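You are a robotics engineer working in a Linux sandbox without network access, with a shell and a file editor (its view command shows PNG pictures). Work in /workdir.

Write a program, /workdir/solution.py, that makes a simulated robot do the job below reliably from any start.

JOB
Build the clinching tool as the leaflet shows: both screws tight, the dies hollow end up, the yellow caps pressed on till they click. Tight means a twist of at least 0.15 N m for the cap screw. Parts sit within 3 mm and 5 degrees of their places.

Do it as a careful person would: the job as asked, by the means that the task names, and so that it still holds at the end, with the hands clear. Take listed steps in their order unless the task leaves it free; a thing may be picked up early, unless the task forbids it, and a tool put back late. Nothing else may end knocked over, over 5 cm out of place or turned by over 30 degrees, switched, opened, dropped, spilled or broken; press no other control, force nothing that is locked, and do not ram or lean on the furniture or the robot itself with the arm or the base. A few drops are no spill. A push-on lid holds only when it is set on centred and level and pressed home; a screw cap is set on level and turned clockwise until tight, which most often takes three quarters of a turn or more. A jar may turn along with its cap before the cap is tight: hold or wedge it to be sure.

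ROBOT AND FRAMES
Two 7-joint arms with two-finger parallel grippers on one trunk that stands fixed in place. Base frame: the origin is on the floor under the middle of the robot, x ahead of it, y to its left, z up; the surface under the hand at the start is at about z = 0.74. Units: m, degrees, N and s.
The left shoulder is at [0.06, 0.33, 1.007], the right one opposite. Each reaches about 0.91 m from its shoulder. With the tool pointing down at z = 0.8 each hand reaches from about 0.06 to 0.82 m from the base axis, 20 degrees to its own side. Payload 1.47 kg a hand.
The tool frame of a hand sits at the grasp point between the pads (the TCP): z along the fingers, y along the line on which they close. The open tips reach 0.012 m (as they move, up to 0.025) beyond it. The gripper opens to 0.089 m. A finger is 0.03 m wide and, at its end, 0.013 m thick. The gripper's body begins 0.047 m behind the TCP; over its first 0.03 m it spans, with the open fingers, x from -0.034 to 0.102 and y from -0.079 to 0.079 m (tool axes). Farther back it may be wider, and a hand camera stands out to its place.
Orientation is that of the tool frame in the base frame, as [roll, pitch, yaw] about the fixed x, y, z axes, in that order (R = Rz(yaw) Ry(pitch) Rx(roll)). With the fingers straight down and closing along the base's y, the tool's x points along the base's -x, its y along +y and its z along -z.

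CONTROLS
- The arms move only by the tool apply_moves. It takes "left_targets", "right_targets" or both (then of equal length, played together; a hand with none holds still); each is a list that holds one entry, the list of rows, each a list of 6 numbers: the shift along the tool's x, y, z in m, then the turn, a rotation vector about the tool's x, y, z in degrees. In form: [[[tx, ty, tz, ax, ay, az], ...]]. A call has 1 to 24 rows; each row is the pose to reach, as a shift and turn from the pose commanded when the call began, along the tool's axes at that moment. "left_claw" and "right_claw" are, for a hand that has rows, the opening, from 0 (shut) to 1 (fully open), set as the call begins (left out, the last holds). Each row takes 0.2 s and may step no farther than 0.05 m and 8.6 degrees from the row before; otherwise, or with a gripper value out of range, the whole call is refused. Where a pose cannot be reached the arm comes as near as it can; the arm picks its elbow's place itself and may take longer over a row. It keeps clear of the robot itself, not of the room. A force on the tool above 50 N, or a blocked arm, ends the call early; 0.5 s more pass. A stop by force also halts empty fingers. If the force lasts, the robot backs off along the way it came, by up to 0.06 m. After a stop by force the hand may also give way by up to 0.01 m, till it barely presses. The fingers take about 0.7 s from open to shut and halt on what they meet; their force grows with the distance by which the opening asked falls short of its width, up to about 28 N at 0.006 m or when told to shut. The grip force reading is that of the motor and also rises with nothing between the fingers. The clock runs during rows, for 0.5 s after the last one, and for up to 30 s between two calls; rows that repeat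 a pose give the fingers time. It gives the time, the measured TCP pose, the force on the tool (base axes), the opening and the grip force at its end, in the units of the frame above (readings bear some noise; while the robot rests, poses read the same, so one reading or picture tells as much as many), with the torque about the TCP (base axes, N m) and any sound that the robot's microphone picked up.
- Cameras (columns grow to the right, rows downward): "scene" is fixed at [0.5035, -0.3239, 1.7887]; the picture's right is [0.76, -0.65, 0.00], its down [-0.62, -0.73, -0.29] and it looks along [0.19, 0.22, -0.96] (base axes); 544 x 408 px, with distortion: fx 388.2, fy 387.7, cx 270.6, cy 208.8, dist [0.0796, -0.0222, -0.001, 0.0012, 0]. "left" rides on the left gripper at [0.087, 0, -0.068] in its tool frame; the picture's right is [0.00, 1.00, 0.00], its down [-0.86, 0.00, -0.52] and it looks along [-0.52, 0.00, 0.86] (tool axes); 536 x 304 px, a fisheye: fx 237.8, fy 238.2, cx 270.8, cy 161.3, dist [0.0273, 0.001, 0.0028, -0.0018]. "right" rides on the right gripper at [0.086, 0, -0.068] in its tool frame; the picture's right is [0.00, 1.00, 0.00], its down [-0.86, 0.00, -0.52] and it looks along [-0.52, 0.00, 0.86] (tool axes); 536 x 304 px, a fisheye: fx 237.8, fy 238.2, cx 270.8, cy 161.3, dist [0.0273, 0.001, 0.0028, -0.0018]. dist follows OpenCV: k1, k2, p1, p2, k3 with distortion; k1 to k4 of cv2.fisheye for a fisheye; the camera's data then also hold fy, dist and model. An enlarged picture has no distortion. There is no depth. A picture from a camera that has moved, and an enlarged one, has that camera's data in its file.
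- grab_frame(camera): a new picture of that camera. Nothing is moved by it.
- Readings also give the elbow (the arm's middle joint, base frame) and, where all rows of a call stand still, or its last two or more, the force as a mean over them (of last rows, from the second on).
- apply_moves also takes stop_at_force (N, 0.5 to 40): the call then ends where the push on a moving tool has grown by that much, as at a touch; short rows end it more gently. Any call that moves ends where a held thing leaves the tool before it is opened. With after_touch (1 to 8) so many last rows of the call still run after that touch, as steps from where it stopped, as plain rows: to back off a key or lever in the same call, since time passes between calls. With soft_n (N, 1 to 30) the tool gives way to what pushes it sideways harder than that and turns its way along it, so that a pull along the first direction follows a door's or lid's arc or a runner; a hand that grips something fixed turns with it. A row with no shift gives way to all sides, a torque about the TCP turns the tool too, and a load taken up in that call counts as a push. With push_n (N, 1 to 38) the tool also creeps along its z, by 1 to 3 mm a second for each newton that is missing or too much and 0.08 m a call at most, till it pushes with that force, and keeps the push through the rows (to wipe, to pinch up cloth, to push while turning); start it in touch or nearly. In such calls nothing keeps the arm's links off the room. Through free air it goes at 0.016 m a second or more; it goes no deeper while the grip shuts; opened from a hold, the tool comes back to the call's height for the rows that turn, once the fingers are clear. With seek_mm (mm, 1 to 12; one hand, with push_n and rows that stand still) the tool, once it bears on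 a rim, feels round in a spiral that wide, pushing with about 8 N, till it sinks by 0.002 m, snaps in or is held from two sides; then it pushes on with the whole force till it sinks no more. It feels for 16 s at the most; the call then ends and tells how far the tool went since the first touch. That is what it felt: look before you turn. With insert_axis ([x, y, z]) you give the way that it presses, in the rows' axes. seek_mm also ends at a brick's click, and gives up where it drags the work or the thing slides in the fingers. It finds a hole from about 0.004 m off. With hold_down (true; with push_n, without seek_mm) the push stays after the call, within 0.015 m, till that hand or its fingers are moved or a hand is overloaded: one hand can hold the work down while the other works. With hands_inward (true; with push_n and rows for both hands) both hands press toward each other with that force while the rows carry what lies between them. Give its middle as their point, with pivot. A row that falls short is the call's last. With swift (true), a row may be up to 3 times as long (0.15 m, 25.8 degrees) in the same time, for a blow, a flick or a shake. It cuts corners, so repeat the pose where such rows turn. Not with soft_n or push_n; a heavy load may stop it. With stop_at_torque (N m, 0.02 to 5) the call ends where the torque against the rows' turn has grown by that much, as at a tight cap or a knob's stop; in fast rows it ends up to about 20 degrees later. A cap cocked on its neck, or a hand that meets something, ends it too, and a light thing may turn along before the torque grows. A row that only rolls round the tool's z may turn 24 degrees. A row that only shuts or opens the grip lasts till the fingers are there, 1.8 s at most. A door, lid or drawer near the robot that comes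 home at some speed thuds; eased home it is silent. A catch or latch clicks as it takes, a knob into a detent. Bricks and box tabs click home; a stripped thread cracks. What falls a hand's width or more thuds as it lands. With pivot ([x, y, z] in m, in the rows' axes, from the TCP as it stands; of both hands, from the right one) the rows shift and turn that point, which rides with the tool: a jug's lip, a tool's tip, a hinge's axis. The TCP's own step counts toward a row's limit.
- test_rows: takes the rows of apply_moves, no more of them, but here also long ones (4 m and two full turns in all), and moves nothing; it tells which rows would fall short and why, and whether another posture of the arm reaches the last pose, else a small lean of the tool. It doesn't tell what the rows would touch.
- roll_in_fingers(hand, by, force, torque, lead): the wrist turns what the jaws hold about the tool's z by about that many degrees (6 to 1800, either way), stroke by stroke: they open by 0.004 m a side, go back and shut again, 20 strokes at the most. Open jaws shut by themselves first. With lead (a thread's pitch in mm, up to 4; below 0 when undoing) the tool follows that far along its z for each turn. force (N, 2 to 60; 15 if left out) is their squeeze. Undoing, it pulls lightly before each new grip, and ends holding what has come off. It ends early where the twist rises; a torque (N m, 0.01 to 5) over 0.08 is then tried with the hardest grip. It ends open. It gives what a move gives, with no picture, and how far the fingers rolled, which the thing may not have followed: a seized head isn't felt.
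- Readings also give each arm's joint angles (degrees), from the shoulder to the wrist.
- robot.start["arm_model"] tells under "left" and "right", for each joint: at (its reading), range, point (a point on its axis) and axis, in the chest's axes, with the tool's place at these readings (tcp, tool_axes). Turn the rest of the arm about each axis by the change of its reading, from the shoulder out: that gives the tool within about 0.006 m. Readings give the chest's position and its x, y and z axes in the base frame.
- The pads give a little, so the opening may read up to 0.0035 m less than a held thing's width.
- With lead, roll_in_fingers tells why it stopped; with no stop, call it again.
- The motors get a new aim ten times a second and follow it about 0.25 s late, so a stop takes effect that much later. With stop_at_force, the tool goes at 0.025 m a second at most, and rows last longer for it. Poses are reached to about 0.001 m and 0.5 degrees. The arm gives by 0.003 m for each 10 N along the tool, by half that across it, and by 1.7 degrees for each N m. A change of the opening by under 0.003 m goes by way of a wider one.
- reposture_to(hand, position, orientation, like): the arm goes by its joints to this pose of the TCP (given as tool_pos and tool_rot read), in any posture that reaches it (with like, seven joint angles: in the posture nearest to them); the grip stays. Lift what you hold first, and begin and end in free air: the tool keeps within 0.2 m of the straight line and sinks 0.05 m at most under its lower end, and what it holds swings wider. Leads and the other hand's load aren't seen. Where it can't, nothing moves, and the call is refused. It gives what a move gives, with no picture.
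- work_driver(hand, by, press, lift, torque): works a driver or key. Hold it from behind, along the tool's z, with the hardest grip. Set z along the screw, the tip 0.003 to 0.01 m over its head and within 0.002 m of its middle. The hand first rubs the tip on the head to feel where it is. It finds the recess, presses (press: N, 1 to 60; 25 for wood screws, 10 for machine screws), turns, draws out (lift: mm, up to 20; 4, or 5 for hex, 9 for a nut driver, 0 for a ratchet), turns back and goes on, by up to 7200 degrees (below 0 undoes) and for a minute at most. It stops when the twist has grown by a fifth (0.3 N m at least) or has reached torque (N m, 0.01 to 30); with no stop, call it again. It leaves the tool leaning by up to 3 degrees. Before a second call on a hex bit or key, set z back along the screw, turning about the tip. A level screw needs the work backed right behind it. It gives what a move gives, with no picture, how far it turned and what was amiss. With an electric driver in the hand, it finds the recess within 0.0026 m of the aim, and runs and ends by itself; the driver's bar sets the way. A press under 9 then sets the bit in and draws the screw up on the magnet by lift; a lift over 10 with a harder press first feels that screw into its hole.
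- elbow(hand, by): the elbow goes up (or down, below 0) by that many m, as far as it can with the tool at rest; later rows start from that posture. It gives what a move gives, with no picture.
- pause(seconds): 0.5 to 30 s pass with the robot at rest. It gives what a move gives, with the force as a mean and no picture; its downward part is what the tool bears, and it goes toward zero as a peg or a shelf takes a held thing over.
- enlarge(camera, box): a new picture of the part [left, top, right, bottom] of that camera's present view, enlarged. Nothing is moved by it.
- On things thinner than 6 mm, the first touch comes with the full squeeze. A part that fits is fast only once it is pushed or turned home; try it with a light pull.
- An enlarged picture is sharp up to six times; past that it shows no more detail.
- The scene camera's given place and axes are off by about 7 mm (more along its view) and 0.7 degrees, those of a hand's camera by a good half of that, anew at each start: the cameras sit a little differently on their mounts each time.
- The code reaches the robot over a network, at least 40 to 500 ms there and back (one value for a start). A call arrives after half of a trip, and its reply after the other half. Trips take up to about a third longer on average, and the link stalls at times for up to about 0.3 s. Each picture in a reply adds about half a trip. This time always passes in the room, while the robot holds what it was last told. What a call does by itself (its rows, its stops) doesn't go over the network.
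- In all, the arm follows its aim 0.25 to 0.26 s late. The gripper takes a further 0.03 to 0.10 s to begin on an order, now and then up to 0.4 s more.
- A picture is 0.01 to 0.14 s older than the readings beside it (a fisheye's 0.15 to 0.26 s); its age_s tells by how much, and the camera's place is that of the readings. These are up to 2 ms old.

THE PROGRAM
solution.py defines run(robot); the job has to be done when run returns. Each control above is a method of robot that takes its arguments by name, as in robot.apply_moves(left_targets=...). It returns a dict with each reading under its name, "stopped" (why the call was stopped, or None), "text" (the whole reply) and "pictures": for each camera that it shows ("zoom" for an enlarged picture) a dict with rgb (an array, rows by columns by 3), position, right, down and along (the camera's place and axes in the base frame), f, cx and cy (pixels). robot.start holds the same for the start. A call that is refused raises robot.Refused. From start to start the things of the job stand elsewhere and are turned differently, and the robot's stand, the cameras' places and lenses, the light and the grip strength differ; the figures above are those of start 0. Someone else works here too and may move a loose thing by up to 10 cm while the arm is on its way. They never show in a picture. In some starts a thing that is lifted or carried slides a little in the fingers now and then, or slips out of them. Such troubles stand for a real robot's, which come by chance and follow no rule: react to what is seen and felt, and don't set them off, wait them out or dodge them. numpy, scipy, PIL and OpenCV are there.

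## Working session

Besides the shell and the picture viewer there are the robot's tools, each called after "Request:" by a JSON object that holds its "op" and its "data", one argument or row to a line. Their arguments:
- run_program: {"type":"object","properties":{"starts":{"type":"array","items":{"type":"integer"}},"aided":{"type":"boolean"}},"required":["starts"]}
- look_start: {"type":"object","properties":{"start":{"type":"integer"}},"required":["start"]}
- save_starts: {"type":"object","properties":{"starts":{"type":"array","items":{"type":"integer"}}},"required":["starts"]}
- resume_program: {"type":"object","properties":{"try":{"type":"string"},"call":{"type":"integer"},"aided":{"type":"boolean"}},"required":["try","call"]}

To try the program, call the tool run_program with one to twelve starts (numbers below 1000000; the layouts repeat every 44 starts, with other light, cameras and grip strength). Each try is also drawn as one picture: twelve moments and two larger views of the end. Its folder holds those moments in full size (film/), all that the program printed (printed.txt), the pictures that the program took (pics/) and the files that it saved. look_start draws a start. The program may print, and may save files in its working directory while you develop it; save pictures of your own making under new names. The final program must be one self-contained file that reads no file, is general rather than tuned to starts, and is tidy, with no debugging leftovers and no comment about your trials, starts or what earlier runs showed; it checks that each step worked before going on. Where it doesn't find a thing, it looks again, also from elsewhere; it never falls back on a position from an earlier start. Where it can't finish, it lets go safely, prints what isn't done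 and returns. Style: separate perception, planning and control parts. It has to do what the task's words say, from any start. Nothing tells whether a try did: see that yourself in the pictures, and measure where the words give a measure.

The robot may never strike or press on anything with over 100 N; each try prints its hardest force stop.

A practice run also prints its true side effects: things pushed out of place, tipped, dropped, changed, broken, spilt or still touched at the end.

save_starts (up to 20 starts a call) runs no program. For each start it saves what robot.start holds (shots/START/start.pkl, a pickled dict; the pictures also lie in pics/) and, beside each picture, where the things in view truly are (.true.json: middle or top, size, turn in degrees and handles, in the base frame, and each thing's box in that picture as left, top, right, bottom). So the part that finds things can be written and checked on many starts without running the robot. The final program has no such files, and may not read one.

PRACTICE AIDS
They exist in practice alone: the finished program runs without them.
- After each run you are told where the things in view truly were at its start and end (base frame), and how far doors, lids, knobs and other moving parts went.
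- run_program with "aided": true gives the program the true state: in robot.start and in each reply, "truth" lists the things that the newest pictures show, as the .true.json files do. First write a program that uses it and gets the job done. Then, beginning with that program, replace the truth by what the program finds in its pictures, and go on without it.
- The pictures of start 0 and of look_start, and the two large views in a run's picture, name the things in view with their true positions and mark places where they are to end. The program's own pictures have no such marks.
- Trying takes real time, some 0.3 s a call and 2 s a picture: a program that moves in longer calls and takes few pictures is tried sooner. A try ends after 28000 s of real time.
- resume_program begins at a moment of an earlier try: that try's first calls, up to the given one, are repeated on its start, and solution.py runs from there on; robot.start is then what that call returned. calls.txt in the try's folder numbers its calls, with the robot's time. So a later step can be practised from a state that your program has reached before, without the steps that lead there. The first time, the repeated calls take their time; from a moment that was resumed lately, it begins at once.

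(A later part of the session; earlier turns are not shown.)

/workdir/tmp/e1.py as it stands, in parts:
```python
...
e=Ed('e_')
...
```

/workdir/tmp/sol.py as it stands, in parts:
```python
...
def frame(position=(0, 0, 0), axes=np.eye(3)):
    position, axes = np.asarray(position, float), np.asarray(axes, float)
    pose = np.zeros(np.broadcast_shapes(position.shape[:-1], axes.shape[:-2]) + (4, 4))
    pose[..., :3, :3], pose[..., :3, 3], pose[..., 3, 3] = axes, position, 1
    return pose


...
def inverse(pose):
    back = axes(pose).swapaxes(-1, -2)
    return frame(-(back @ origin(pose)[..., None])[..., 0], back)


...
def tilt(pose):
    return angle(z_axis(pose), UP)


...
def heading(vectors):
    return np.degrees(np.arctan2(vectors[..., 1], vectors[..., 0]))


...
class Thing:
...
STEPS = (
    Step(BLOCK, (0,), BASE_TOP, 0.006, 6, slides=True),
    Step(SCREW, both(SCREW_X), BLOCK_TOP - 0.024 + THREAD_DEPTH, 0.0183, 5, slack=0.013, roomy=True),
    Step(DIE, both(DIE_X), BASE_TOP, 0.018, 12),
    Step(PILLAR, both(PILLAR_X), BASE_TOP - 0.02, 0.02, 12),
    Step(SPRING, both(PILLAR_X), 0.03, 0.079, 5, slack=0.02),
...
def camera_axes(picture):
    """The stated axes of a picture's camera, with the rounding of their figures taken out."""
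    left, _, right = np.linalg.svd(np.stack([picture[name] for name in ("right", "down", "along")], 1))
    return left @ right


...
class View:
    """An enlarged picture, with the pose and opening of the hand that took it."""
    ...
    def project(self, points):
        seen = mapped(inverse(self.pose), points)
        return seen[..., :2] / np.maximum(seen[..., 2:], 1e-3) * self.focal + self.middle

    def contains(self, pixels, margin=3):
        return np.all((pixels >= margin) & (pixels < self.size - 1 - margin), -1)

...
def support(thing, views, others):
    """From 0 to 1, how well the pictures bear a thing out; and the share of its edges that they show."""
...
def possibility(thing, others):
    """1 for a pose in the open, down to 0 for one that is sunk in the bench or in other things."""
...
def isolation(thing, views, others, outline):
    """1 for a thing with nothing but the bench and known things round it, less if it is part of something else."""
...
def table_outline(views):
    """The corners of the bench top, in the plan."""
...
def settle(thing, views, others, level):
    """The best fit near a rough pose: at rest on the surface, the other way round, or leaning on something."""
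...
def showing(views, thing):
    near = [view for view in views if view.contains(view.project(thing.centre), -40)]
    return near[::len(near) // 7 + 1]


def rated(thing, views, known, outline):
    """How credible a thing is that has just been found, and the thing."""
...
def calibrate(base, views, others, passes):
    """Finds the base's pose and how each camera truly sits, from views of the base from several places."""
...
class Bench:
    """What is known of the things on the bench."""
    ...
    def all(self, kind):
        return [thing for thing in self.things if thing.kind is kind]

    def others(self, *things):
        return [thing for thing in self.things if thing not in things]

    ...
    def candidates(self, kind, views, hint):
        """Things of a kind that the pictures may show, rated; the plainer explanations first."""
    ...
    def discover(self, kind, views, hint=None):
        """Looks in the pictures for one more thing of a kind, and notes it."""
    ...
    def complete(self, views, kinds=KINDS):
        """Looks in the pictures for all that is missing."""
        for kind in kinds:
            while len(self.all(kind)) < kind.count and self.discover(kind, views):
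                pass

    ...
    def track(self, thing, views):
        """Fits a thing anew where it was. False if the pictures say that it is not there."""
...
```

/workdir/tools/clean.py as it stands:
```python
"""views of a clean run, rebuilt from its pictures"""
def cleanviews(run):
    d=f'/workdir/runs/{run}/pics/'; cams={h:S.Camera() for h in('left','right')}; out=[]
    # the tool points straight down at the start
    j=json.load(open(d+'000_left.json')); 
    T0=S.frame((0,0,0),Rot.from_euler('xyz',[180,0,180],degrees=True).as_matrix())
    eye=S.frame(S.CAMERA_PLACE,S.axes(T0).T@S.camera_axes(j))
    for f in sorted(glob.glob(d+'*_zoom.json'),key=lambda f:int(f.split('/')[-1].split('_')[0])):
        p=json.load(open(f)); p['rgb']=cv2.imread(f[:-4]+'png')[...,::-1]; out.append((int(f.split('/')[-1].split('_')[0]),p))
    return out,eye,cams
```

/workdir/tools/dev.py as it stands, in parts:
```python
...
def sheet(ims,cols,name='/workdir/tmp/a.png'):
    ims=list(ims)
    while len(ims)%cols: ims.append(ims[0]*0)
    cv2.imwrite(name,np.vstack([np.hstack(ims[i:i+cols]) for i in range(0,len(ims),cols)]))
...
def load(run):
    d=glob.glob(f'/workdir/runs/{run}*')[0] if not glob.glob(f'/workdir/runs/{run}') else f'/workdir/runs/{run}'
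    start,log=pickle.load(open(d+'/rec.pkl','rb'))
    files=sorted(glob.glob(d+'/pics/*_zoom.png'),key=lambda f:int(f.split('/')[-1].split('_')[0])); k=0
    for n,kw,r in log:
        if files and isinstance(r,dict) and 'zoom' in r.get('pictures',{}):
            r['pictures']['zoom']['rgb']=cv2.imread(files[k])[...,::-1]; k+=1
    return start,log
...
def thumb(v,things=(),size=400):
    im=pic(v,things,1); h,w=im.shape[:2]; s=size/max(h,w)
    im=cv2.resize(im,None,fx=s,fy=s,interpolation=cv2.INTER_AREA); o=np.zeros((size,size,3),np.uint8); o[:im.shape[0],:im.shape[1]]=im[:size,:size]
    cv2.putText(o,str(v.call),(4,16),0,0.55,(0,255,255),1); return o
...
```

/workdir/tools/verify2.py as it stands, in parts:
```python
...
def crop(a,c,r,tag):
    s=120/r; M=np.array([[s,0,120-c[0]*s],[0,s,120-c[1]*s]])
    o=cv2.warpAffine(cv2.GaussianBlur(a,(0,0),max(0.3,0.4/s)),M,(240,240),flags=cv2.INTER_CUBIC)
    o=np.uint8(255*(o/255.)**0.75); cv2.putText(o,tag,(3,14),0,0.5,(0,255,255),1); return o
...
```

```bash
cd /workdir && cat src/f_arm.py src/h_hands.py src/i_screws.py
```

```text
# ======================================================================================
# Control
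# ======================================================================================

class Trouble(Exception):
    """Something did not work out. The step may be tried again."""


class Missing(Exception):
    """A thing that the job needs is nowhere to be seen."""


class Blocked(Trouble):
    def __init__(self, thing):
        super().__init__(f"no hand can get at the {thing.kind.name}")


class Lost(Trouble):
    """A thing is no longer where it was known to be."""

    def __init__(self, thing, how):
        super().__init__(f"the {thing.kind.name} {how}")
        self.thing = thing


class Arm:
    """One arm. Every move is given from the measured pose, so that errors don't add up."""

    def __init__(self, robot, side, readings):
        self.robot, self.side, self.readings = robot, side, readings
        self.outward = 1 if side == "left" else -1
        self.reach = Reach(np.add(readings["chest position"], readings["arm_model"][side]["point"][0]))
        self.camera, self.lens = Camera(), readings["pictures"][side]
        self.eye = frame(CAMERA_PLACE, axes(self.tool).T @ camera_axes(self.lens))
        self.load = None            # the thing held
        self.grip = None            # its pose in the tool's axes
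        self.grasp = None
        self.sounds = ""

    @property
    def tool(self):
        turned = Rotation.from_euler("xyz", self.readings[self.side + "_tool_rot"], degrees=True)
        return frame(self.readings[self.side + "_tool_pos"], turned.as_matrix())

    @property
    def gap(self):
        return self.readings[self.side + "_finger_gap"]

    @property
    def force(self):
        return np.array(self.readings.get(self.side + "_mean force", self.readings[self.side + "_wrist_force"]))

    @property
    def torque(self):
        return np.array(self.readings[self.side + "_ft_torque"])

    def twist(self, point):
        """The torque on the tool about the vertical through a point."""
        return self.torque[2] + np.cross(origin(self.tool) - point, self.force)[2]

    def _act(self, control, **arguments):
        """Runs a control that moves the arm. Returns why it was stopped, if it was."""
        try:
            reply = getattr(self.robot, control)(**arguments)
        except self.robot.Refused as refusal:
            raise Trouble(f"the robot refused a move ({refusal})") from None
        self.readings.clear()
        self.readings.update(reply)
        self.sounds += str(reply.get("heard", ""))
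        if self.load:
            self.load.pose = self.tool @ self.grip
            if "left the tool" in (reply["stopped"] or "") or self.gap < self.grasp.widths - 0.0055:
                thing, self.load = self.load, None
                raise Lost(thing, "has slipped out of the fingers")
        return reply["stopped"]

    def _play(self, rows, gap=None, **options):
        if gap is not None:
            options[self.side + "_claw"] = float(min(gap / FULL_GAP, 1))
        return self._act("apply_moves", **{self.side + "_targets": [np.round(rows, 6).tolist()]}, **options)

    @staticmethod
    def _rows(start, poses):
        steps = inverse(start) @ np.array(poses)
        return np.c_[origin(steps), rotation_vector(axes(steps))]

    def follow(self, poses, stride=0.048, sweep=8.4, rest=0, **options):
        """Goes through poses in straight lines, then rests for some rows. Returns why it was stopped, if it was."""
        path = [self.tool]
        for pose in poses:
            count = max(1, int(np.ceil(rows_needed(path[-1], pose, stride, sweep))))
            rows = np.outer(np.arange(1, count + 1) / count, self._rows(path[-1], [pose]))
            path += list(path[-1] @ frame(rows[:, :3], rotation(rows[:, 3:])))
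        path += path[-1:] * rest
        for first in range(0, len(path) - 1, 21):
            stopped = self._play(self._rows(path[first], path[first + 1:first + 22]), **options)
            if stopped:
                return stopped
        return None

    def go(self, *poses, **options):
        """Goes through free air."""
        stopped = self.follow(poses, **options)
        if stopped:
            raise Trouble(f"the {self.side} arm was stopped ({stopped})")
        if rows_needed(self.tool, poses[-1], 0.009, 2.5) > 1:
            if np.linalg.norm(self.force) < 8:
                self.reach.refused.append(poses[-1])
            raise Trouble(f"the {self.side} arm fell short")

    def flight(self, relief, target):
        if self.load:
            load = mapped(self.grip, self.load.kind.shape.cloud)
            return self.reach.flight(relief, self.tool, target, self.grasp.widths, load)
        return self.reach.flight(relief, self.tool, target, FULL_GAP, probes(0)[0])     # whether open or shut

    def fly(self, relief, target, gap=None, **options):
        """Goes up, across and down, with a pause in each corner. The jaws open only once they are up."""
        path = self.flight(relief, target)
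        if gap and gap > self.gap + 0.004 and path[0, 2, 3] > self.tool[2, 3] + 0.005:
            self.go(path[0])
        self.go(path[0], path[0], *path[:-1], path[-2], *path[-2:], rest=2, gap=gap, **options)
        if not self.load and np.linalg.norm(self.force) > 5:
            raise Trouble(f"the {self.side} hand met something")

    def trim(self, target, tolerance=0.0006):
        """Takes out what friction in the joints leaves of the way."""
        for _ in range(4):
            error = self._rows(self.tool, [target])
            miss = origin(target) - origin(self.tool)
            if np.linalg.norm(miss * [1, 1, 0.5]) < tolerance and np.linalg.norm(error[0, 3:]) < 0.5:
                break
            self._play(np.repeat(0.75 * error, 2, 0))

    def touch(self, target, force, stride=0.002):
        """Goes slowly toward a pose until something pushes back. True if something did."""
        return bool(self.follow([target], stride, rest=2, stop_at_force=force))

    def feel(self, force, millimetres):
        """Presses straight down and feels round for the hole that the load bears beside."""
        self._play(np.zeros((3, 6)), push_n=force, seek_mm=millimetres, insert_axis=(-self.tool[2, :3]).tolist())

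    def ease(self, upward=True):
        """Gives way to the force on the tool and to the torque about the vertical."""
        twist = np.r_[self.force * [0.00015, 0.00015, 0.0003 * upward], 0, 0, 1.7 * self.torque[2]]
        self.follow([twisted(self.tool, twist, origin(self.tool))], rest=2)

    def screw(self, degrees, step, point, lead=0.0, rest=0, **options):
        """Turns the tool clockwise about the vertical through a point, and lowers it like a screw."""
        count, down = int(np.ceil(abs(degrees) / step)), -self.tool[2, :3]
        shares = np.minimum(np.arange(1, count + rest + 1) / count, 1)
        rows = np.outer(shares, np.r_[down * lead * degrees / 360, down * degrees])
        return self._play(rows, pivot=mapped(inverse(self.tool), point).tolist(), **options)

    def roll(self, degrees, lead=0.0, **options):
        """Turns the tool about its own z, and advances it like a screw."""
        count = int(np.ceil(abs(degrees) / 23))
        rows = np.outer(np.arange(1, count + 1) / count, [0, 0, lead * degrees / 360, 0, 0, degrees])
        return self._play(rows, **options)

    def set_gap(self, gap):
        self._play(np.zeros((3, 6)), gap)

    def can_follow(self, *paths):
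        """Whether the arm would get to all the poses of some paths, taken in turn."""
        poses = np.concatenate([path[np.unique(np.linspace(len(path) - 1, 0, 24 // len(paths)).round().astype(int))]
                                for path in paths])
        rows = self._rows(self.tool, poses)
        for before, after in zip(rows[:, 3:], rows[1:, 3:]):
            if np.linalg.norm(after - before) > 180:        # the turn has passed half a circle
                after -= 360 * unit(after)
        try:
            reply = self.robot.test_rows(**{self.side + "_targets": [rows.tolist()]})
        except self.robot.Refused:
            return False
        return self.side + " hand would fall short" not in reply

    def reposture(self, tool):
        """Goes by its joints to a pose high over the bench, and there has its elbow up and its wrist unwound."""
        azimuth = heading(origin(tool) - self.reach.shoulder)
        self._act("reposture_to", hand=self.side, position=origin(tool).tolist(),
                  orientation=Rotation.from_matrix(axes(tool)).as_euler("xyz", degrees=True).tolist(),
                  like=[float(-self.outward * azimuth), -15, 0, 115, 0, 80, 0])

    def back_out(self, height):
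        """From the end of its reach or of a joint, works its way up while it turns the hand upright."""
        for _ in range(12):
            if self.tool[2, 3] > height:
                return
            upright = swing(z_axis(self.tool), -UP)
            inward = 0.008 * unit((self.reach.shoulder - origin(self.tool)) * [1, 1, 0])
            twist = np.r_[inward + 0.04 * UP, unit(upright) * min(np.linalg.norm(upright), 8)]
            self.follow([twisted(self.tool, twist, origin(self.tool))])
        raise Trouble(f"the {self.side} arm is stuck")

    def raise_elbow(self):
        aside = unit(np.cross(UP, origin(self.tool) - self.reach.shoulder))
        if abs((self.readings[self.side + "_elbow"] - self.reach.shoulder) @ aside) > 0.07:
            self._act("elbow", hand=self.side, by=0.2)

    def look(self, points=None, margin=10):
        """An enlarged picture of what is round some points, or of nearly all that the camera sees."""
        size, middle = np.array(self.lens["rgb"].shape[1::-1]), np.array([self.lens["cx"], self.lens["cy"]])
        half = np.array([200, size[1] / 2])
        if points is not None:
            seen = mapped(inverse(self.tool @ self.eye), points)
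            pixels = middle + unit(seen[:, :2]) * self.lens["f"] * np.radians(angle(seen, UP))[:, None]
            middle = (pixels.min(0) + pixels.max(0)) / 2
            half = np.minimum(half, max(np.ptp(pixels, axis=0).max() / 2 + margin, 80))
        middle = np.clip(middle, half, size - half)
        box = np.r_[middle - half, middle + half].round().astype(int).tolist()
        return View(self.robot.enlarge(camera=self.side, box=box)["pictures"]["zoom"], self.camera, self.tool, self.gap)


class Hands:
    """Picks things up and puts them down."""

    HOVER = 0.015

    def __init__(self, eyes):
        self.eyes, self.arms, self.bench = eyes, eyes.arms, eyes.bench
        self.missed = []            # poses of the tool at which a pick has failed

    def relief(self, *without):
        return Relief(self.bench.others(*without))

    def vetted(self, thing, plan):
        """The plan's move, planned again until the robot says that it reaches all of it."""
        for _ in range(8):
            move = plan()
            if not np.isfinite(move.cost):
                break
            arm, relief, place = self.arms[move.arm], self.relief(thing), move.goal @ move.grasp.tools
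            self.eyes.use(arm)
            above = stand_off(move.pick, move.grasp, thing, self.relief())
            reaching = np.concatenate([arm.flight(relief, above), [move.pick]])
            load = mapped(inverse(move.grasp.tools), thing.kind.shape.cloud)
            if not arm.can_follow(reaching):
                arm.reach.refused.append(move.pick)
            elif not arm.can_follow(reaching, arm.reach.flight(relief, move.pick, place, move.grasp.widths, load)):
                arm.reach.refused.append(place)
            else:
                return move
        raise Blocked(thing)

    def take(self, thing, plan):
        """Picks a thing up as a plan says. Returns the move. A pick that has failed twice is not planned again."""
        for _ in range(3):
            move = self.vetted(thing, plan)
            arm = self.arms[move.arm]
            try:
                if self.come_over(arm, thing, move):
                    self.grab(arm, thing, move.grasp)
                    return move
            except Lost:
                if any(rows_needed(pick, move.pick, 0.01, 10) < 1 for pick in self.missed):
                    arm.reach.refused.append(move.pick)
                self.missed.append(move.pick)
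                raise
        raise Lost(thing, "does not keep its place")

    def come_over(self, arm, thing, move):
        """Brings the open hand over a thing for a last look. True if it still lies as the move expects."""
        planned, relief = Thing(thing.kind, move.pick @ inverse(move.grasp.tools)), self.relief()
        arm.fly(relief, stand_off(move.pick, move.grasp, thing, relief), gap=jaw_gap(move.grasp))
        thing.pose = planned.pose
        if not self.bench.track(thing, [arm.look(thing.hull, 25)]):
            raise Lost(thing, "is not where it was")
        thing.pose = aligned(planned, thing.pose)
        return rows_needed(planned.pose, thing.pose, 0.005, 8) < 1

    def grab(self, arm, thing, grasp):
        pick, relief = thing.pose @ grasp.tools, self.relief()
        above = stand_off(pick, grasp, thing, relief, 0.006)
        arm.go(above, rest=1)
        arm.trim(above, 0.0012)
        if not arm.touch(pick, 5, 0.005) or rows_needed(arm.tool, pick, 0.0015, 2) < 1:
            arm.trim(pick, 0.0009)
            arm.set_gap(0)
        if not -0.004 < arm.gap - grasp.widths < 0.0015:
            arm.set_gap(jaw_gap(grasp))
            arm.go(stand_off(pick, grasp, thing, relief), stride=0.015)
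            raise Lost(thing, "could not be gripped")
        slack = mapped(inverse(arm.tool), origin(pick)) * [1, 0, 1]     # the pads have centred it
        arm.load, arm.grasp, arm.grip = thing, grasp, shifted(inverse(grasp.tools), slack)
        self.lift_clear(arm)

    def lift_clear(self, arm):
        """Lifts the load slowly out of whatever is round it."""
        cloud = mapped(arm.load.pose, arm.load.kind.shape.cloud)
        clear = shifted(arm.tool, (max(self.relief(arm.load).lift(cloud, 0.004), 0) + 0.012) * UP)
        for _ in range(3):
            if not arm.touch(shifted(arm.tool, (clear[2, 3] - arm.tool[2, 3]) * UP), 14, 0.005):
                return
            arm.ease(upward=False)
        raise Trouble(f"the {arm.load.kind.name} is caught on something")

    def bring(self, arm, goal, rise):
        """Carries the load to some way over a goal and sees there how it sits in the fingers.
        Returns the tool's pose that puts it at the goal."""
        thing = arm.load
        arm.fly(self.relief(thing), shifted(goal, (rise + self.HOVER) * UP) @ inverse(arm.grip), stride=0.035)
        for _ in range(3):
            expected = thing.pose
            self.see_load(arm)
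            goal = aligned(thing, goal)
            if rows_needed(expected, thing.pose, 0.003, 3) < 1:
                break
            if angle(z_axis(expected), z_axis(thing.pose)) > 28:
                raise Trouble(f"the {thing.kind.name} has swung round in the fingers")
            arm.go(shifted(goal, (rise + self.HOVER) * UP) @ inverse(arm.grip), rest=2, stride=0.01, sweep=4)
        return self.hover(arm, goal @ inverse(arm.grip), rise)

    def see_load(self, arm):
        fit_in_hand(arm.load, arm.look(arm.load.hull, 20), self.bench.others(arm.load))
        arm.grip = inverse(arm.tool) @ arm.load.pose

    @staticmethod
    def hover(arm, home, rise):
        arm.go(shifted(home, (rise + 0.004) * UP), rest=1, stride=0.005)
        arm.trim(shifted(home, (rise + 0.004) * UP))
        return home

    def aim_by_touch(self, arm, goal, rise):
        """Like bring, for a load whose tip bears on the rim of its seat. A camera hardly tells how far off
        the tip is, but its line of sight meets the rim's level in one point."""
        self.see_load(arm)
        thing = arm.load
        sight = origin(thing.pose) - mapped(arm.tool, CAMERA_PLACE)
        error = np.clip(goal[2, 3] + rise - thing.pose[2, 3], -0.006, 0.006)
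        arm.grip = inverse(arm.tool) @ shifted(thing.pose, sight * error / min(sight[2], -0.03))
        arm.go(shifted(arm.tool, 0.005 * UP), stride=0.005)
        return self.hover(arm, shifted(arm.tool, origin(goal) - origin(thing.pose)), rise)

    def let_go(self, arm):
        """Opens the hand without a jerk and draws it back."""
        arm.ease()
        thing, arm.load = arm.load, None
        arm.set_gap(jaw_gap(arm.grasp))
        arm.go(stand_off(arm.tool, arm.grasp, thing, self.relief()), stride=0.015, rest=2)

    def set_down(self, arm, goal):
        """Puts the load on the bench."""
        thing, home = arm.load, self.bring(arm, goal, 0.002)
        arm.touch(shifted(home, -0.01 * UP), 3)
        self.let_go(arm)
        thing.pose = rested(thing, TABLE_HEIGHT)
        thing.doubtful = not self.bench.track(thing, [arm.look(thing.hull, 25)])

    def drag(self, thing, plan):
        """Presses the shut fingertips on a thing and draws it along as a plan says."""
        move = self.vetted(thing, plan)
        arm = self.arms[move.arm]
        arm.fly(self.relief(), shifted(move.pick, 0.04 * UP), gap=0)
        if arm.touch(shifted(move.pick, -0.006 * UP), 3, 0.003):
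            end = shifted(arm.tool, origin(move.goal) - origin(thing.pose))
            arm.follow([end], stride=0.003, rest=2, push_n=5 + thing.kind.weight)
            thing.pose = move.goal
        thing.doubtful = True
        arm.go(shifted(arm.tool, 0.05 * UP), stride=0.01)

    def lower(self, arm, height, force):
        """Lowers the tool to a height for as long as that force gets it on. Returns how far short it stays."""
        def press(force):
            arm.touch(shifted(arm.tool, (height - 0.003 - arm.tool[2, 3]) * UP), force, 0.003)
            return arm.tool[2, 3] - height

        start, short = origin(arm.tool), press(4)
        for _ in range(5):
            arm.ease(upward=False)
            before, short = short, press(force)
            if short > 0.003 and np.linalg.norm((origin(arm.tool) - start)[:2]) > 0.0045:
                raise Trouble(f"the {arm.load.kind.name} keels over on the rim of its seat")
            if short < 0.001 or short > before - 0.0007:
                break
        return short

    def insert(self, arm, goal, step):
        """Puts the load in its seat and lets it go."""
        for attempt in range(3):
            home = self.bring(arm, goal, step.entry)
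            fingers = mapped(home, np.concatenate(probes(arm.grasp.widths)[:2]))
            early = np.clip(self.relief(arm.load).lift(fingers, 0.002) + 0.004, 0, step.slack)
            leeway, arm.sounds = (step.entry - early) / 2, ""
            short = self.lower(arm, home[2, 3] + early, step.push)
            if short > leeway and step.roomy:
                home = self.aim_by_touch(arm, goal, step.entry)
                short = self.lower(arm, home[2, 3] + early, step.push)
            if short > leeway and attempt >= (2 if step.roomy else 1):
                arm.feel(4, 3 * attempt)
                short = self.lower(arm, home[2, 3] + early, step.push)
            if short < leeway and (not step.clicks or self.click(arm)):
                if step.slides:
                    arm.trim(shifted(arm.tool, goal[:3, 0] * (goal[:3, 0] @ (origin(home) - origin(arm.tool)))))
                return self.let_go(arm)
            self.lift_clear(arm)
        raise Trouble(f"the {step.kind.name} does not go in")

    @staticmethod
    def click(arm):
        """Presses the load on until it clicks. If nothing is heard, a light pull tells whether it is fast."""
        for force in 20, 30:
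            if "snap" not in arm.sounds:
                arm.touch(shifted(arm.tool, -0.015 * UP), force)
        return "snap" in arm.sounds or arm.touch(shifted(arm.tool, 0.006 * UP), 4)

    def put_aside(self, arm):
        """Sets the load down on a free spot, wherever the present grip allows."""
        thing, relief = arm.load, self.relief(arm.load)
        grasp = Grasps(inverse(arm.grip), arm.grasp.widths, arm.grasp.bearings, arm.grasp.levers)
        for rolls in thing.kind.stages, (0,):
            for pose in plan_setting_down(arm.reach, self.bench, thing, grasp[None], rolls)[:6]:
                if arm.can_follow(arm.flight(relief, pose @ grasp.tools)):
                    return self.set_down(arm, pose)
        raise Trouble(f"there is no place for the {thing.kind.name}")

    def put_down_here(self, arm):
        thing = arm.load
        arm.touch(shifted(arm.tool, (TABLE_HEIGHT - 0.005 - thing.hull[:, 2].min()) * UP), 3 + thing.kind.weight, 0.004)
        self.let_go(arm)
        thing.doubtful = True


class Screwing:
    """Runs the screws down with the fingers and tightens them with the key."""

    TIGHT = 0.33        # N m; a good margin over what is asked

    def __init__(self, hands):
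        self.hands, self.eyes, self.arms = hands, hands.eyes, hands.arms

    def run_down(self, screw, block_top):
        """Spins a screw in until its head bears. What is left, the key takes up."""
        width, swing_back = SCREW.holds[0].width, 120
        place = np.r_[screw.pose[:2, 3], block_top + 0.004 + fingertip(width)]

        def start(arm):
            return frame(place) @ turn("z", heading(place - arm.reach.shoulder) + swing_back) @ turn("x", 180)

        arm = min(self.arms, key=lambda arm: arm.reach.strain(start(arm), 0.04) + (arm is not self.eyes.active))
        self.eyes.use(arm)
        above = shifted(start(arm), 0.02 * UP)
        if not arm.can_follow(arm.flight(self.hands.relief(), above)):
            return
        arm.fly(self.hands.relief(), above, gap=width + 0.008)
        arm.trim(above, 0.0012)
        if arm.touch(start(arm), 5, 0.004):
            raise Trouble("the fingers do not get round the screw's head")
        turned = 0
        for _ in range(11):
            arm.trim(start(arm), 0.0008)
            arm.set_gap(0)
            if abs(arm.gap - width) > 0.004:
                break
            stopped = arm.roll(2 * swing_back, THREAD_PITCH, stop_at_torque=0.1)
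            stroke = (heading(start(arm)[:3, 0]) - heading(arm.tool[:3, 0]) + 20) % 360 - 20
            turned += stroke
            arm.set_gap(width + 0.008)
            if stopped and turned > 0.7 * 360 * THREAD_DEPTH / THREAD_PITCH:
                break
            arm.roll(-stroke, THREAD_PITCH)
        arm.set_gap(width + 0.008)
        arm.go(shifted(arm.tool, 0.04 * UP), stride=0.015, rest=2)
        sunk = min(turned / 360 * THREAD_PITCH, screw.pose[2, 3] + SCREW.holds[0].bottom - block_top)
        screw.pose = shifted(screw.pose, -sunk * UP)
        seen = self.eyes.bench.find_on_seat(SCREW, screw.pose, [arm.look(screw.hull, 20)], screw)
        if seen:
            screw.pose = shifted(screw.pose, (seen.pose[2, 3] - screw.pose[2, 3]) * UP)

    def stroke(self, arm, screw):
        """Sets the key on a screw and turns it. Returns the twist that the screw bore at the end."""
        key, head = arm.load, mapped(screw.pose, SCREW_LENGTH * UP)
        grasp = Grasps(inverse(arm.grip), arm.grasp.widths, arm.grasp.bearings, arm.grasp.levers)
        poses, costs = stroke_costs(arm.reach, self.hands.relief(key), grasp[None], head)
        _, first, length = np.unravel_index(costs.argmin(), costs.shape)
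        if not np.isfinite(costs.min()):
            raise Trouble("the key cannot be turned in this grip")
        home = self.hands.bring(arm, poses[first], 0)
        met = arm.touch(shifted(home, -0.014 * UP), 3, 0.001)
        left, stopped = length * STROKE_STEP if met else 0, None
        while left > 0 and not stopped:
            stopped = arm.screw(min(left, 80), 4, origin(key.pose), rest=2, push_n=6, stop_at_torque=0.12)
            left -= 80
        for _ in range(14 if stopped else 0):
            if arm.twist(head) > self.TIGHT:
                break
            arm.screw(2, 1, origin(key.pose), rest=3)
        torque, tip = arm.twist(head), key.pose[2, 3]
        arm.screw(-12 * max(torque, 0) - 1, 3, origin(key.pose), rest=2)
        arm.touch(shifted(arm.tool, self.hands.HOVER * UP), 14, 0.003)
        return torque if tip < head[2] + 0.001 else 0.0

    def tighten(self, arm, screw):
        """Returns the twist that was reached."""
        for _ in range(24):
            if (twist := self.stroke(arm, screw)) > self.TIGHT:
                return twist
        raise Trouble("a screw does not come tight")
```

```bash
cd /workdir && cat > tmp/r38.py <<'EOF'
exec(open('/workdir/tools/dev.py').read())
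exec(open('/workdir/tools/clean.py').read())
P,eye,cams=cleanviews('034_start38')
def side(n):
    if n==8 or 19<=n<=59 or 142<=n<=256 or 326<=n<=390 or 431<=n<=457 or 478<=n<=531: return 'left'
    return 'right'
V={}
for n,p in P:
    if n>560: break
    pose=S.frame(p['position'],S.camera_axes(p)); T=pose@S.inverse(eye)
    v=S.View(p,cams[side(n)],T,0.089); v.call=n; V[n]=v
def rng(a,b): return [V[n] for n in V if a<=n<=b]
f='/workdir/tmp/st38.pkl'
K={k.name:k for k in (*S.KINDS,S.BASE,S.LEAFLET)}
if not os.path.exists(f):
    ov=[V[8],V[10]]; b=S.Bench(S.table_outline(ov)); b.discover(S.LEAFLET,ov); base=b.discover(S.BASE,ov)
    cal=rng(19,103); sh=[v for v in cal if v.contains(v.project(base.centre))]
    S.calibrate(base,sh,[],[(24,16,10,6,3,2),(10,6,3,2),(3,2,2)]); b.track(b.all(S.LEAFLET)[0],ov); b.complete(cal)
    S.calibrate(base,sh,b.others(base),[(3,2,2)]*2)
    pickle.dump(({h:cams[h].mount for h in cams},[(t.kind.name,t.pose) for t in b.things],b.outline),open(f,'wb'))
m,th,o=pickle.load(open(f,'rb'))
for h in cams: cams[h].mount=m[h]
b=S.Bench(o,[S.Thing(K[n],p) for n,p in th]); base=b.all(S.BASE)[0]
EOF
time python3 -c "
exec(open('tmp/r38.py').read())
for t in b.things: print(t.kind.name,t.centre,round(S.tilt(t.pose)),round(S.heading(t.pose[:3,0])))
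print(b.outline)
"; sed -n 105,200p runs/034_start38/calls.txt | cut -c1-170
```

```text
leaflet [0.8608 0.0637 0.8728] 0 -76
base [0.4702 0.05   0.7555] 0 90
rack [0.5704 0.3601 0.749 ] 0 90
rest [ 0.5691 -0.2402  0.7528] 0 90
key holder [ 0.4388 -0.33    0.7648] 0 90
hex key [ 0.4387 -0.331   0.8096] 2 90
punch plate [ 0.5398 -0.3358  0.7759] 11 76
die block [0.4498 0.2653 0.749 ] 0 117
spring [0.3262 0.0315 0.762 ] 0 -2
spring [ 0.36   -0.031   0.7652] 3 5
pillar [0.3255 0.3534 0.792 ] 0 -8
pillar [0.4671 0.4087 0.792 ] 0 -7
yellow cap [ 0.2986 -0.1567  0.7498] 0 -15
yellow cap [ 0.4896 -0.1549  0.7498] 0 0
die [0.7394 0.4035 0.755 ] 0 -21
die [0.4341 0.5429 0.7565] 1 3
cap screw [0.6972 0.3591 0.756 ] 0 -40
cap screw [0.592  0.045  0.7553] 21 -100
[[ 0.2   0.72]
 [ 0.2  -0.61]
 [ 1.05 -0.61]
 [ 1.05  0.72]]
105 178.9 s apply_moves
106 180.1 s apply_moves
107 180.2 s enlarge
108 180.6 s test_rows
109 180.7 s test_rows
110 185.1 s apply_moves
111 185.2 s enlarge
112 186.3 s test_rows
113 191.1 s apply_moves
114 192.8 s apply_moves
115 193.8 s reposture_to
116 194.1 s test_rows
117 194.2 s test_rows
118 199.5 s apply_moves
119 200.3 s apply_moves
120 200.4 s enlarge
121 201.6 s apply_moves
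122 204.2 s apply_moves
123 205.6 s apply_moves
124 207.2 s apply_moves
125 212.1 s apply_moves
126 212.2 s enlarge
127 213.8 s apply_moves
128 214.8 s apply_moves
129 216.6 s apply_moves
130 217.8 s apply_moves
131 219.0 s apply_moves
132 220.2 s apply_moves
133 222.0 s apply_moves
134 224.0 s apply_moves
135 224.1 s enlarge
136 225.2 s test_rows
137 225.3 s test_rows
138 225.5 s test_rows
139 229.8 s apply_moves
140 229.9 s enlarge
141 231.1 s apply_moves
142 233.7 s apply_moves
143 235.1 s apply_moves
144 236.8 s apply_moves
145 240.0 s apply_moves
146 240.2 s enlarge
147 241.7 s apply_moves
148 242.8 s apply_moves
149 243.8 s apply_moves
150 246.4 s apply_moves
151 247.6 s apply_moves
152 248.9 s apply_moves
153 250.1 s apply_moves
154 251.5 s apply_moves
155 253.3 s apply_moves
156 253.4 s enlarge
157 254.3 s test_rows
158 254.6 s test_rows
159 254.7 s test_rows
160 259.5 s apply_moves
161 259.6 s enlarge
162 260.9 s apply_moves
163 263.5 s apply_moves
164 264.9 s apply_moves
165 266.6 s apply_moves
166 271.7 s apply_moves
167 272.0 s test_rows
168 272.1 s test_rows
169 276.5 s apply_moves
170 276.6 s enlarge
171 276.9 s test_rows
172 281.3 s apply_moves
173 281.4 s enlarge
174 281.7 s test_rows
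175 286.5 s apply_moves
176 287.3 s apply_moves
177 287.4 s enlarge
178 287.8 s test_rows
179 292.6 s apply_moves
180 297.0 s apply_moves
181 297.1 s enlarge
182 306.5 s test_rows
183 310.9 s apply_moves
184 311.0 s enlarge
185 311.3 s test_rows
186 311.5 s test_rows
187 316.3 s apply_moves
188 317.1 s apply_moves
189 317.2 s enlarge
190 317.5 s test_rows
191 317.6 s test_rows
192 322.5 s apply_moves
193 323.3 s apply_moves
194 323.4 s enlarge
195 327.5 s test_rows
196 327.7 s test_rows
197 332.5 s apply_moves
198 336.9 s apply_moves
199 337.0 s enlarge
200 337.3 s test_rows
real	1m14.731s
user	1m22.040s
sys	0m1.360s
```

```bash
cd /workdir && python3 -c "
exec(open('tmp/r38.py').read())
sheet([thumb(V[n],[],400) for n in (142,149,159,164,171,182,187,197,201,205,210,213)],4)
"
```

```text
(no output)
```

View /workdir/tmp/a.png

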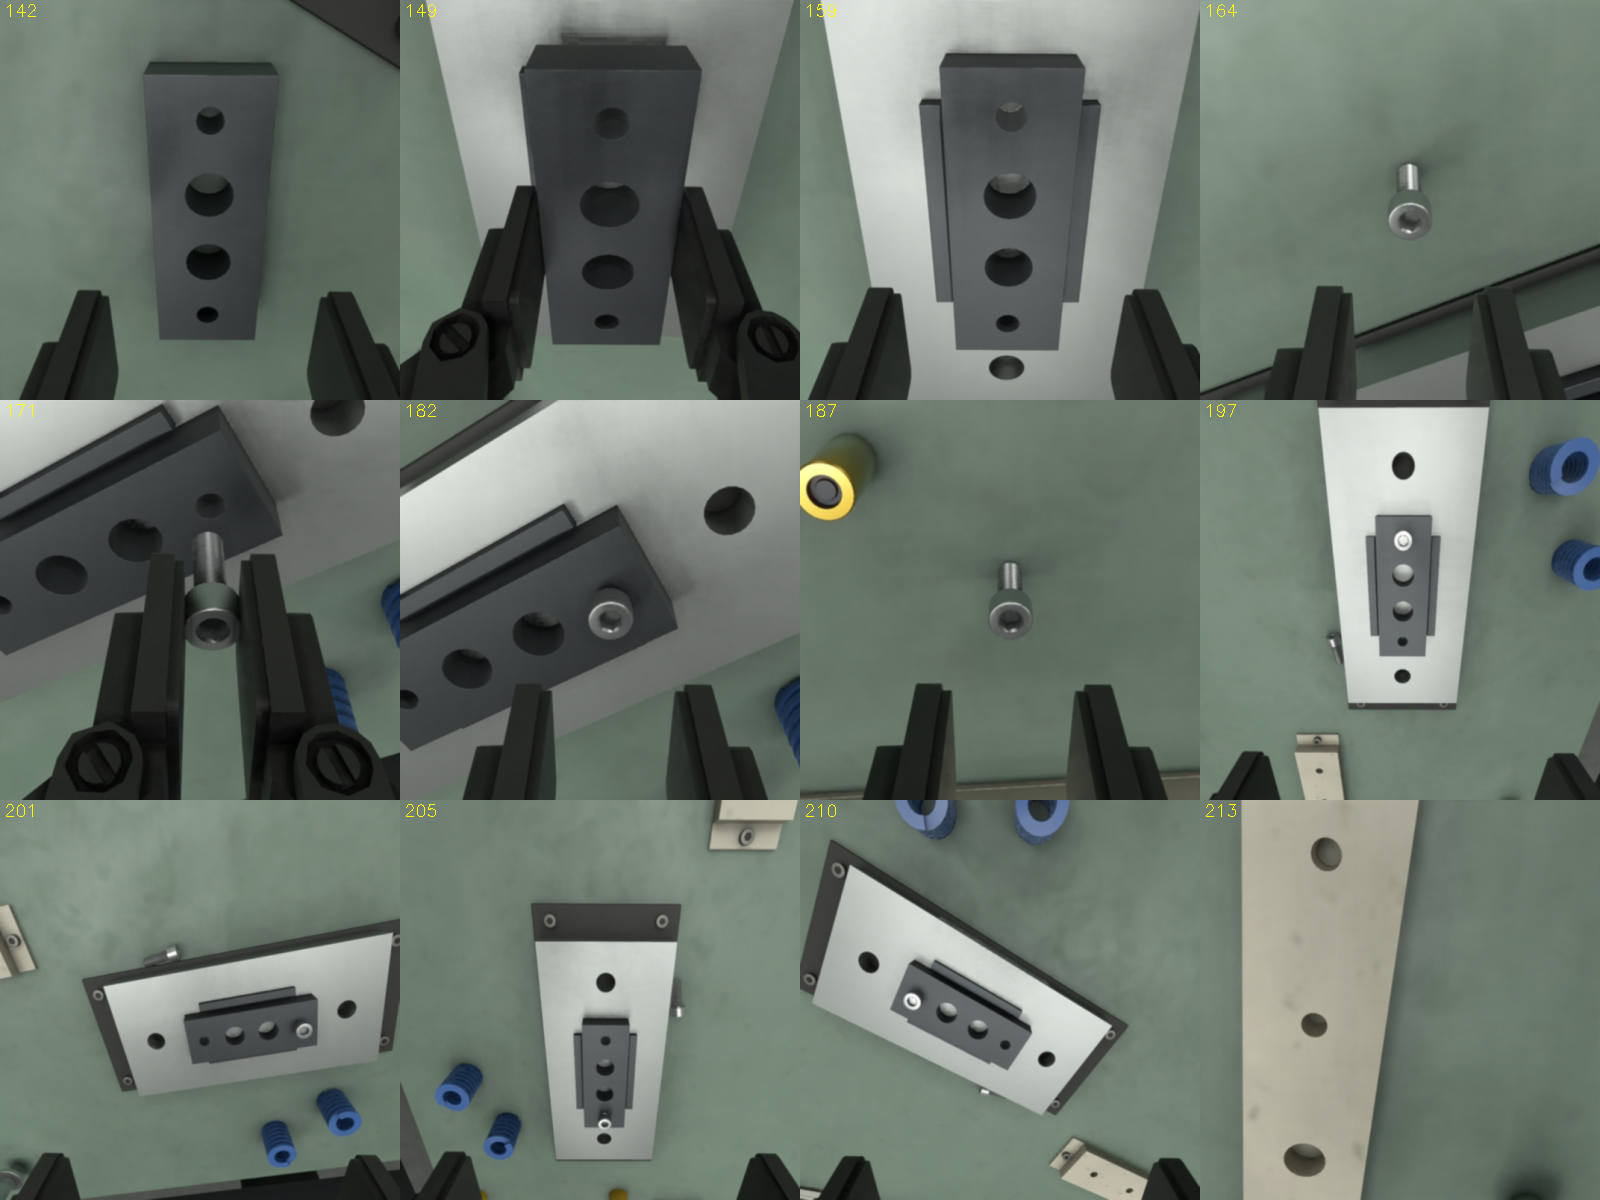

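```bash
cd /workdir && cat >> tmp/r38.py <<'EOF'
blk=b.all(S.BLOCK)[0]; blk.pose=base.pose@S.frame((0,0,S.BASE_TOP)); blk.fitted=True
for t in b.all(S.SCREW): b.things.remove(t)
st=S.STEPS[1]
seats=[base.pose@S.frame((x,0,st.height)) for x in st.xs]
seats.sort(key=lambda p:p[1,3])
b.things.append(S.Thing(S.SCREW,seats[0],True)); b.vacancy=S.Thing(S.SCREW,seats[1])
EOF
cat > tmp/t1.py <<'EOF'
exec(open('tmp/r38.py').read())
def show(name,vs):
    t0=time.time()
    for sc,t in b.candidates(S.SCREW,vs,None):
        print(name,'%.2f'%sc,None if t is None else (t.centre,round(S.tilt(t.pose))),'%.1fs'%(time.time()-t0))
        yield sc,t
best=max(show('478',rng(478,496)),key=lambda e:e[0])[1]
best=max(((S.rated(best,rng(500,515),b.things,b.outline)),(S.rated(S.settle(best,rng(500,509),b.things,0.74),rng(500,509),b.things,b.outline))),key=lambda e:e[0]); print(best[0],best[1].centre,S.tilt(best[1].pose))
pickle.dump(best[1].pose,open('tmp/screw38.pkl','wb'))
T=best[1]
for nm,a,c in (('first',197,210),('base',359,376),('last',478,496)):
    vs=rng(a,c); list(show(nm,vs))
    near=S.showing(vs,T); print(' truth: support',S.support(T,near,b.things),'iso',S.isolation(T,near,b.things,b.outline),'poss',S.possibility(T,b.things),[np.round(S.support(T,[v],b.things),2) for v in near])
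sheet([crop(v,T,b.things,300,1.8) for v in rng(197,210)+rng(359,376)+rng(478,515)],6)
EOF
time python3 tmp/t1.py
```

```text
478 0.53 (array([0.537 , 0.1153, 0.7457]), 83) 4.5s
478 0.00 None 4.6s
478 0.11 (array([0.5745, 0.4531, 0.763 ]), 104) 7.9s
478 0.00 None 8.0s
478 0.13 (array([0.5698, 0.4473, 0.7657]), 112) 12.1s
0.5522168874740601 [0.5361 0.1159 0.7457] 82.99994890419337
first 0.52 (array([0.5366, 0.1157, 0.7457]), 83) 4.7s
first 0.00 None 4.8s
first 0.36 (array([0.5346, 0.2847, 0.7704]), 154) 6.2s
first 0.00 None 6.3s
first 0.44 (array([0.5366, 0.1156, 0.7451]), 82) 12.1s
 truth: support (0.5243769884109497, 3.128712871287129) iso 1.0 poss 1.0 [array([0.57, 0.93]), array([0.53, 0.91]), array([0.51, 0.72]), array([0.46, 0.56])]
base 0.22 (array([0.2522, 0.3189, 0.7457]), 83) 5.5s
base 0.00 None 5.7s
base 0.00 (array([0.5791, 0.3052, 0.7637]), 83) 6.2s
base 0.00 None 6.4s
base 0.18 (array([0.2746, 0.2675, 0.7672]), 105) 11.1s
 truth: support (0.4822520315647125, 3.6435643564356437) iso 1.0 poss 1.0 [array([0.48, 0.57]), array([0.57, 0.93]), array([0.43, 0.94]), array([0.5 , 0.63]), array([0.41, 0.56])]
last 0.53 (array([0.537 , 0.1153, 0.7457]), 83) 4.2s
last 0.00 None 4.4s
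last 0.11 (array([0.5745, 0.4531, 0.763 ]), 104) 6.7s
last 0.00 None 6.8s
last 0.13 (array([0.5698, 0.4473, 0.7657]), 112) 10.9s
 truth: support (0.41745924949645996, 3.1881188118811883) iso 1.0 poss 1.0 [array([0.52, 0.48]), array([0.34, 0.9 ]), array([0.46, 0.88]), array([0.43, 0.74]), array([0.32, 0.19])]
real	0m50.335s
user	0m56.012s
sys	0m1.079s
```

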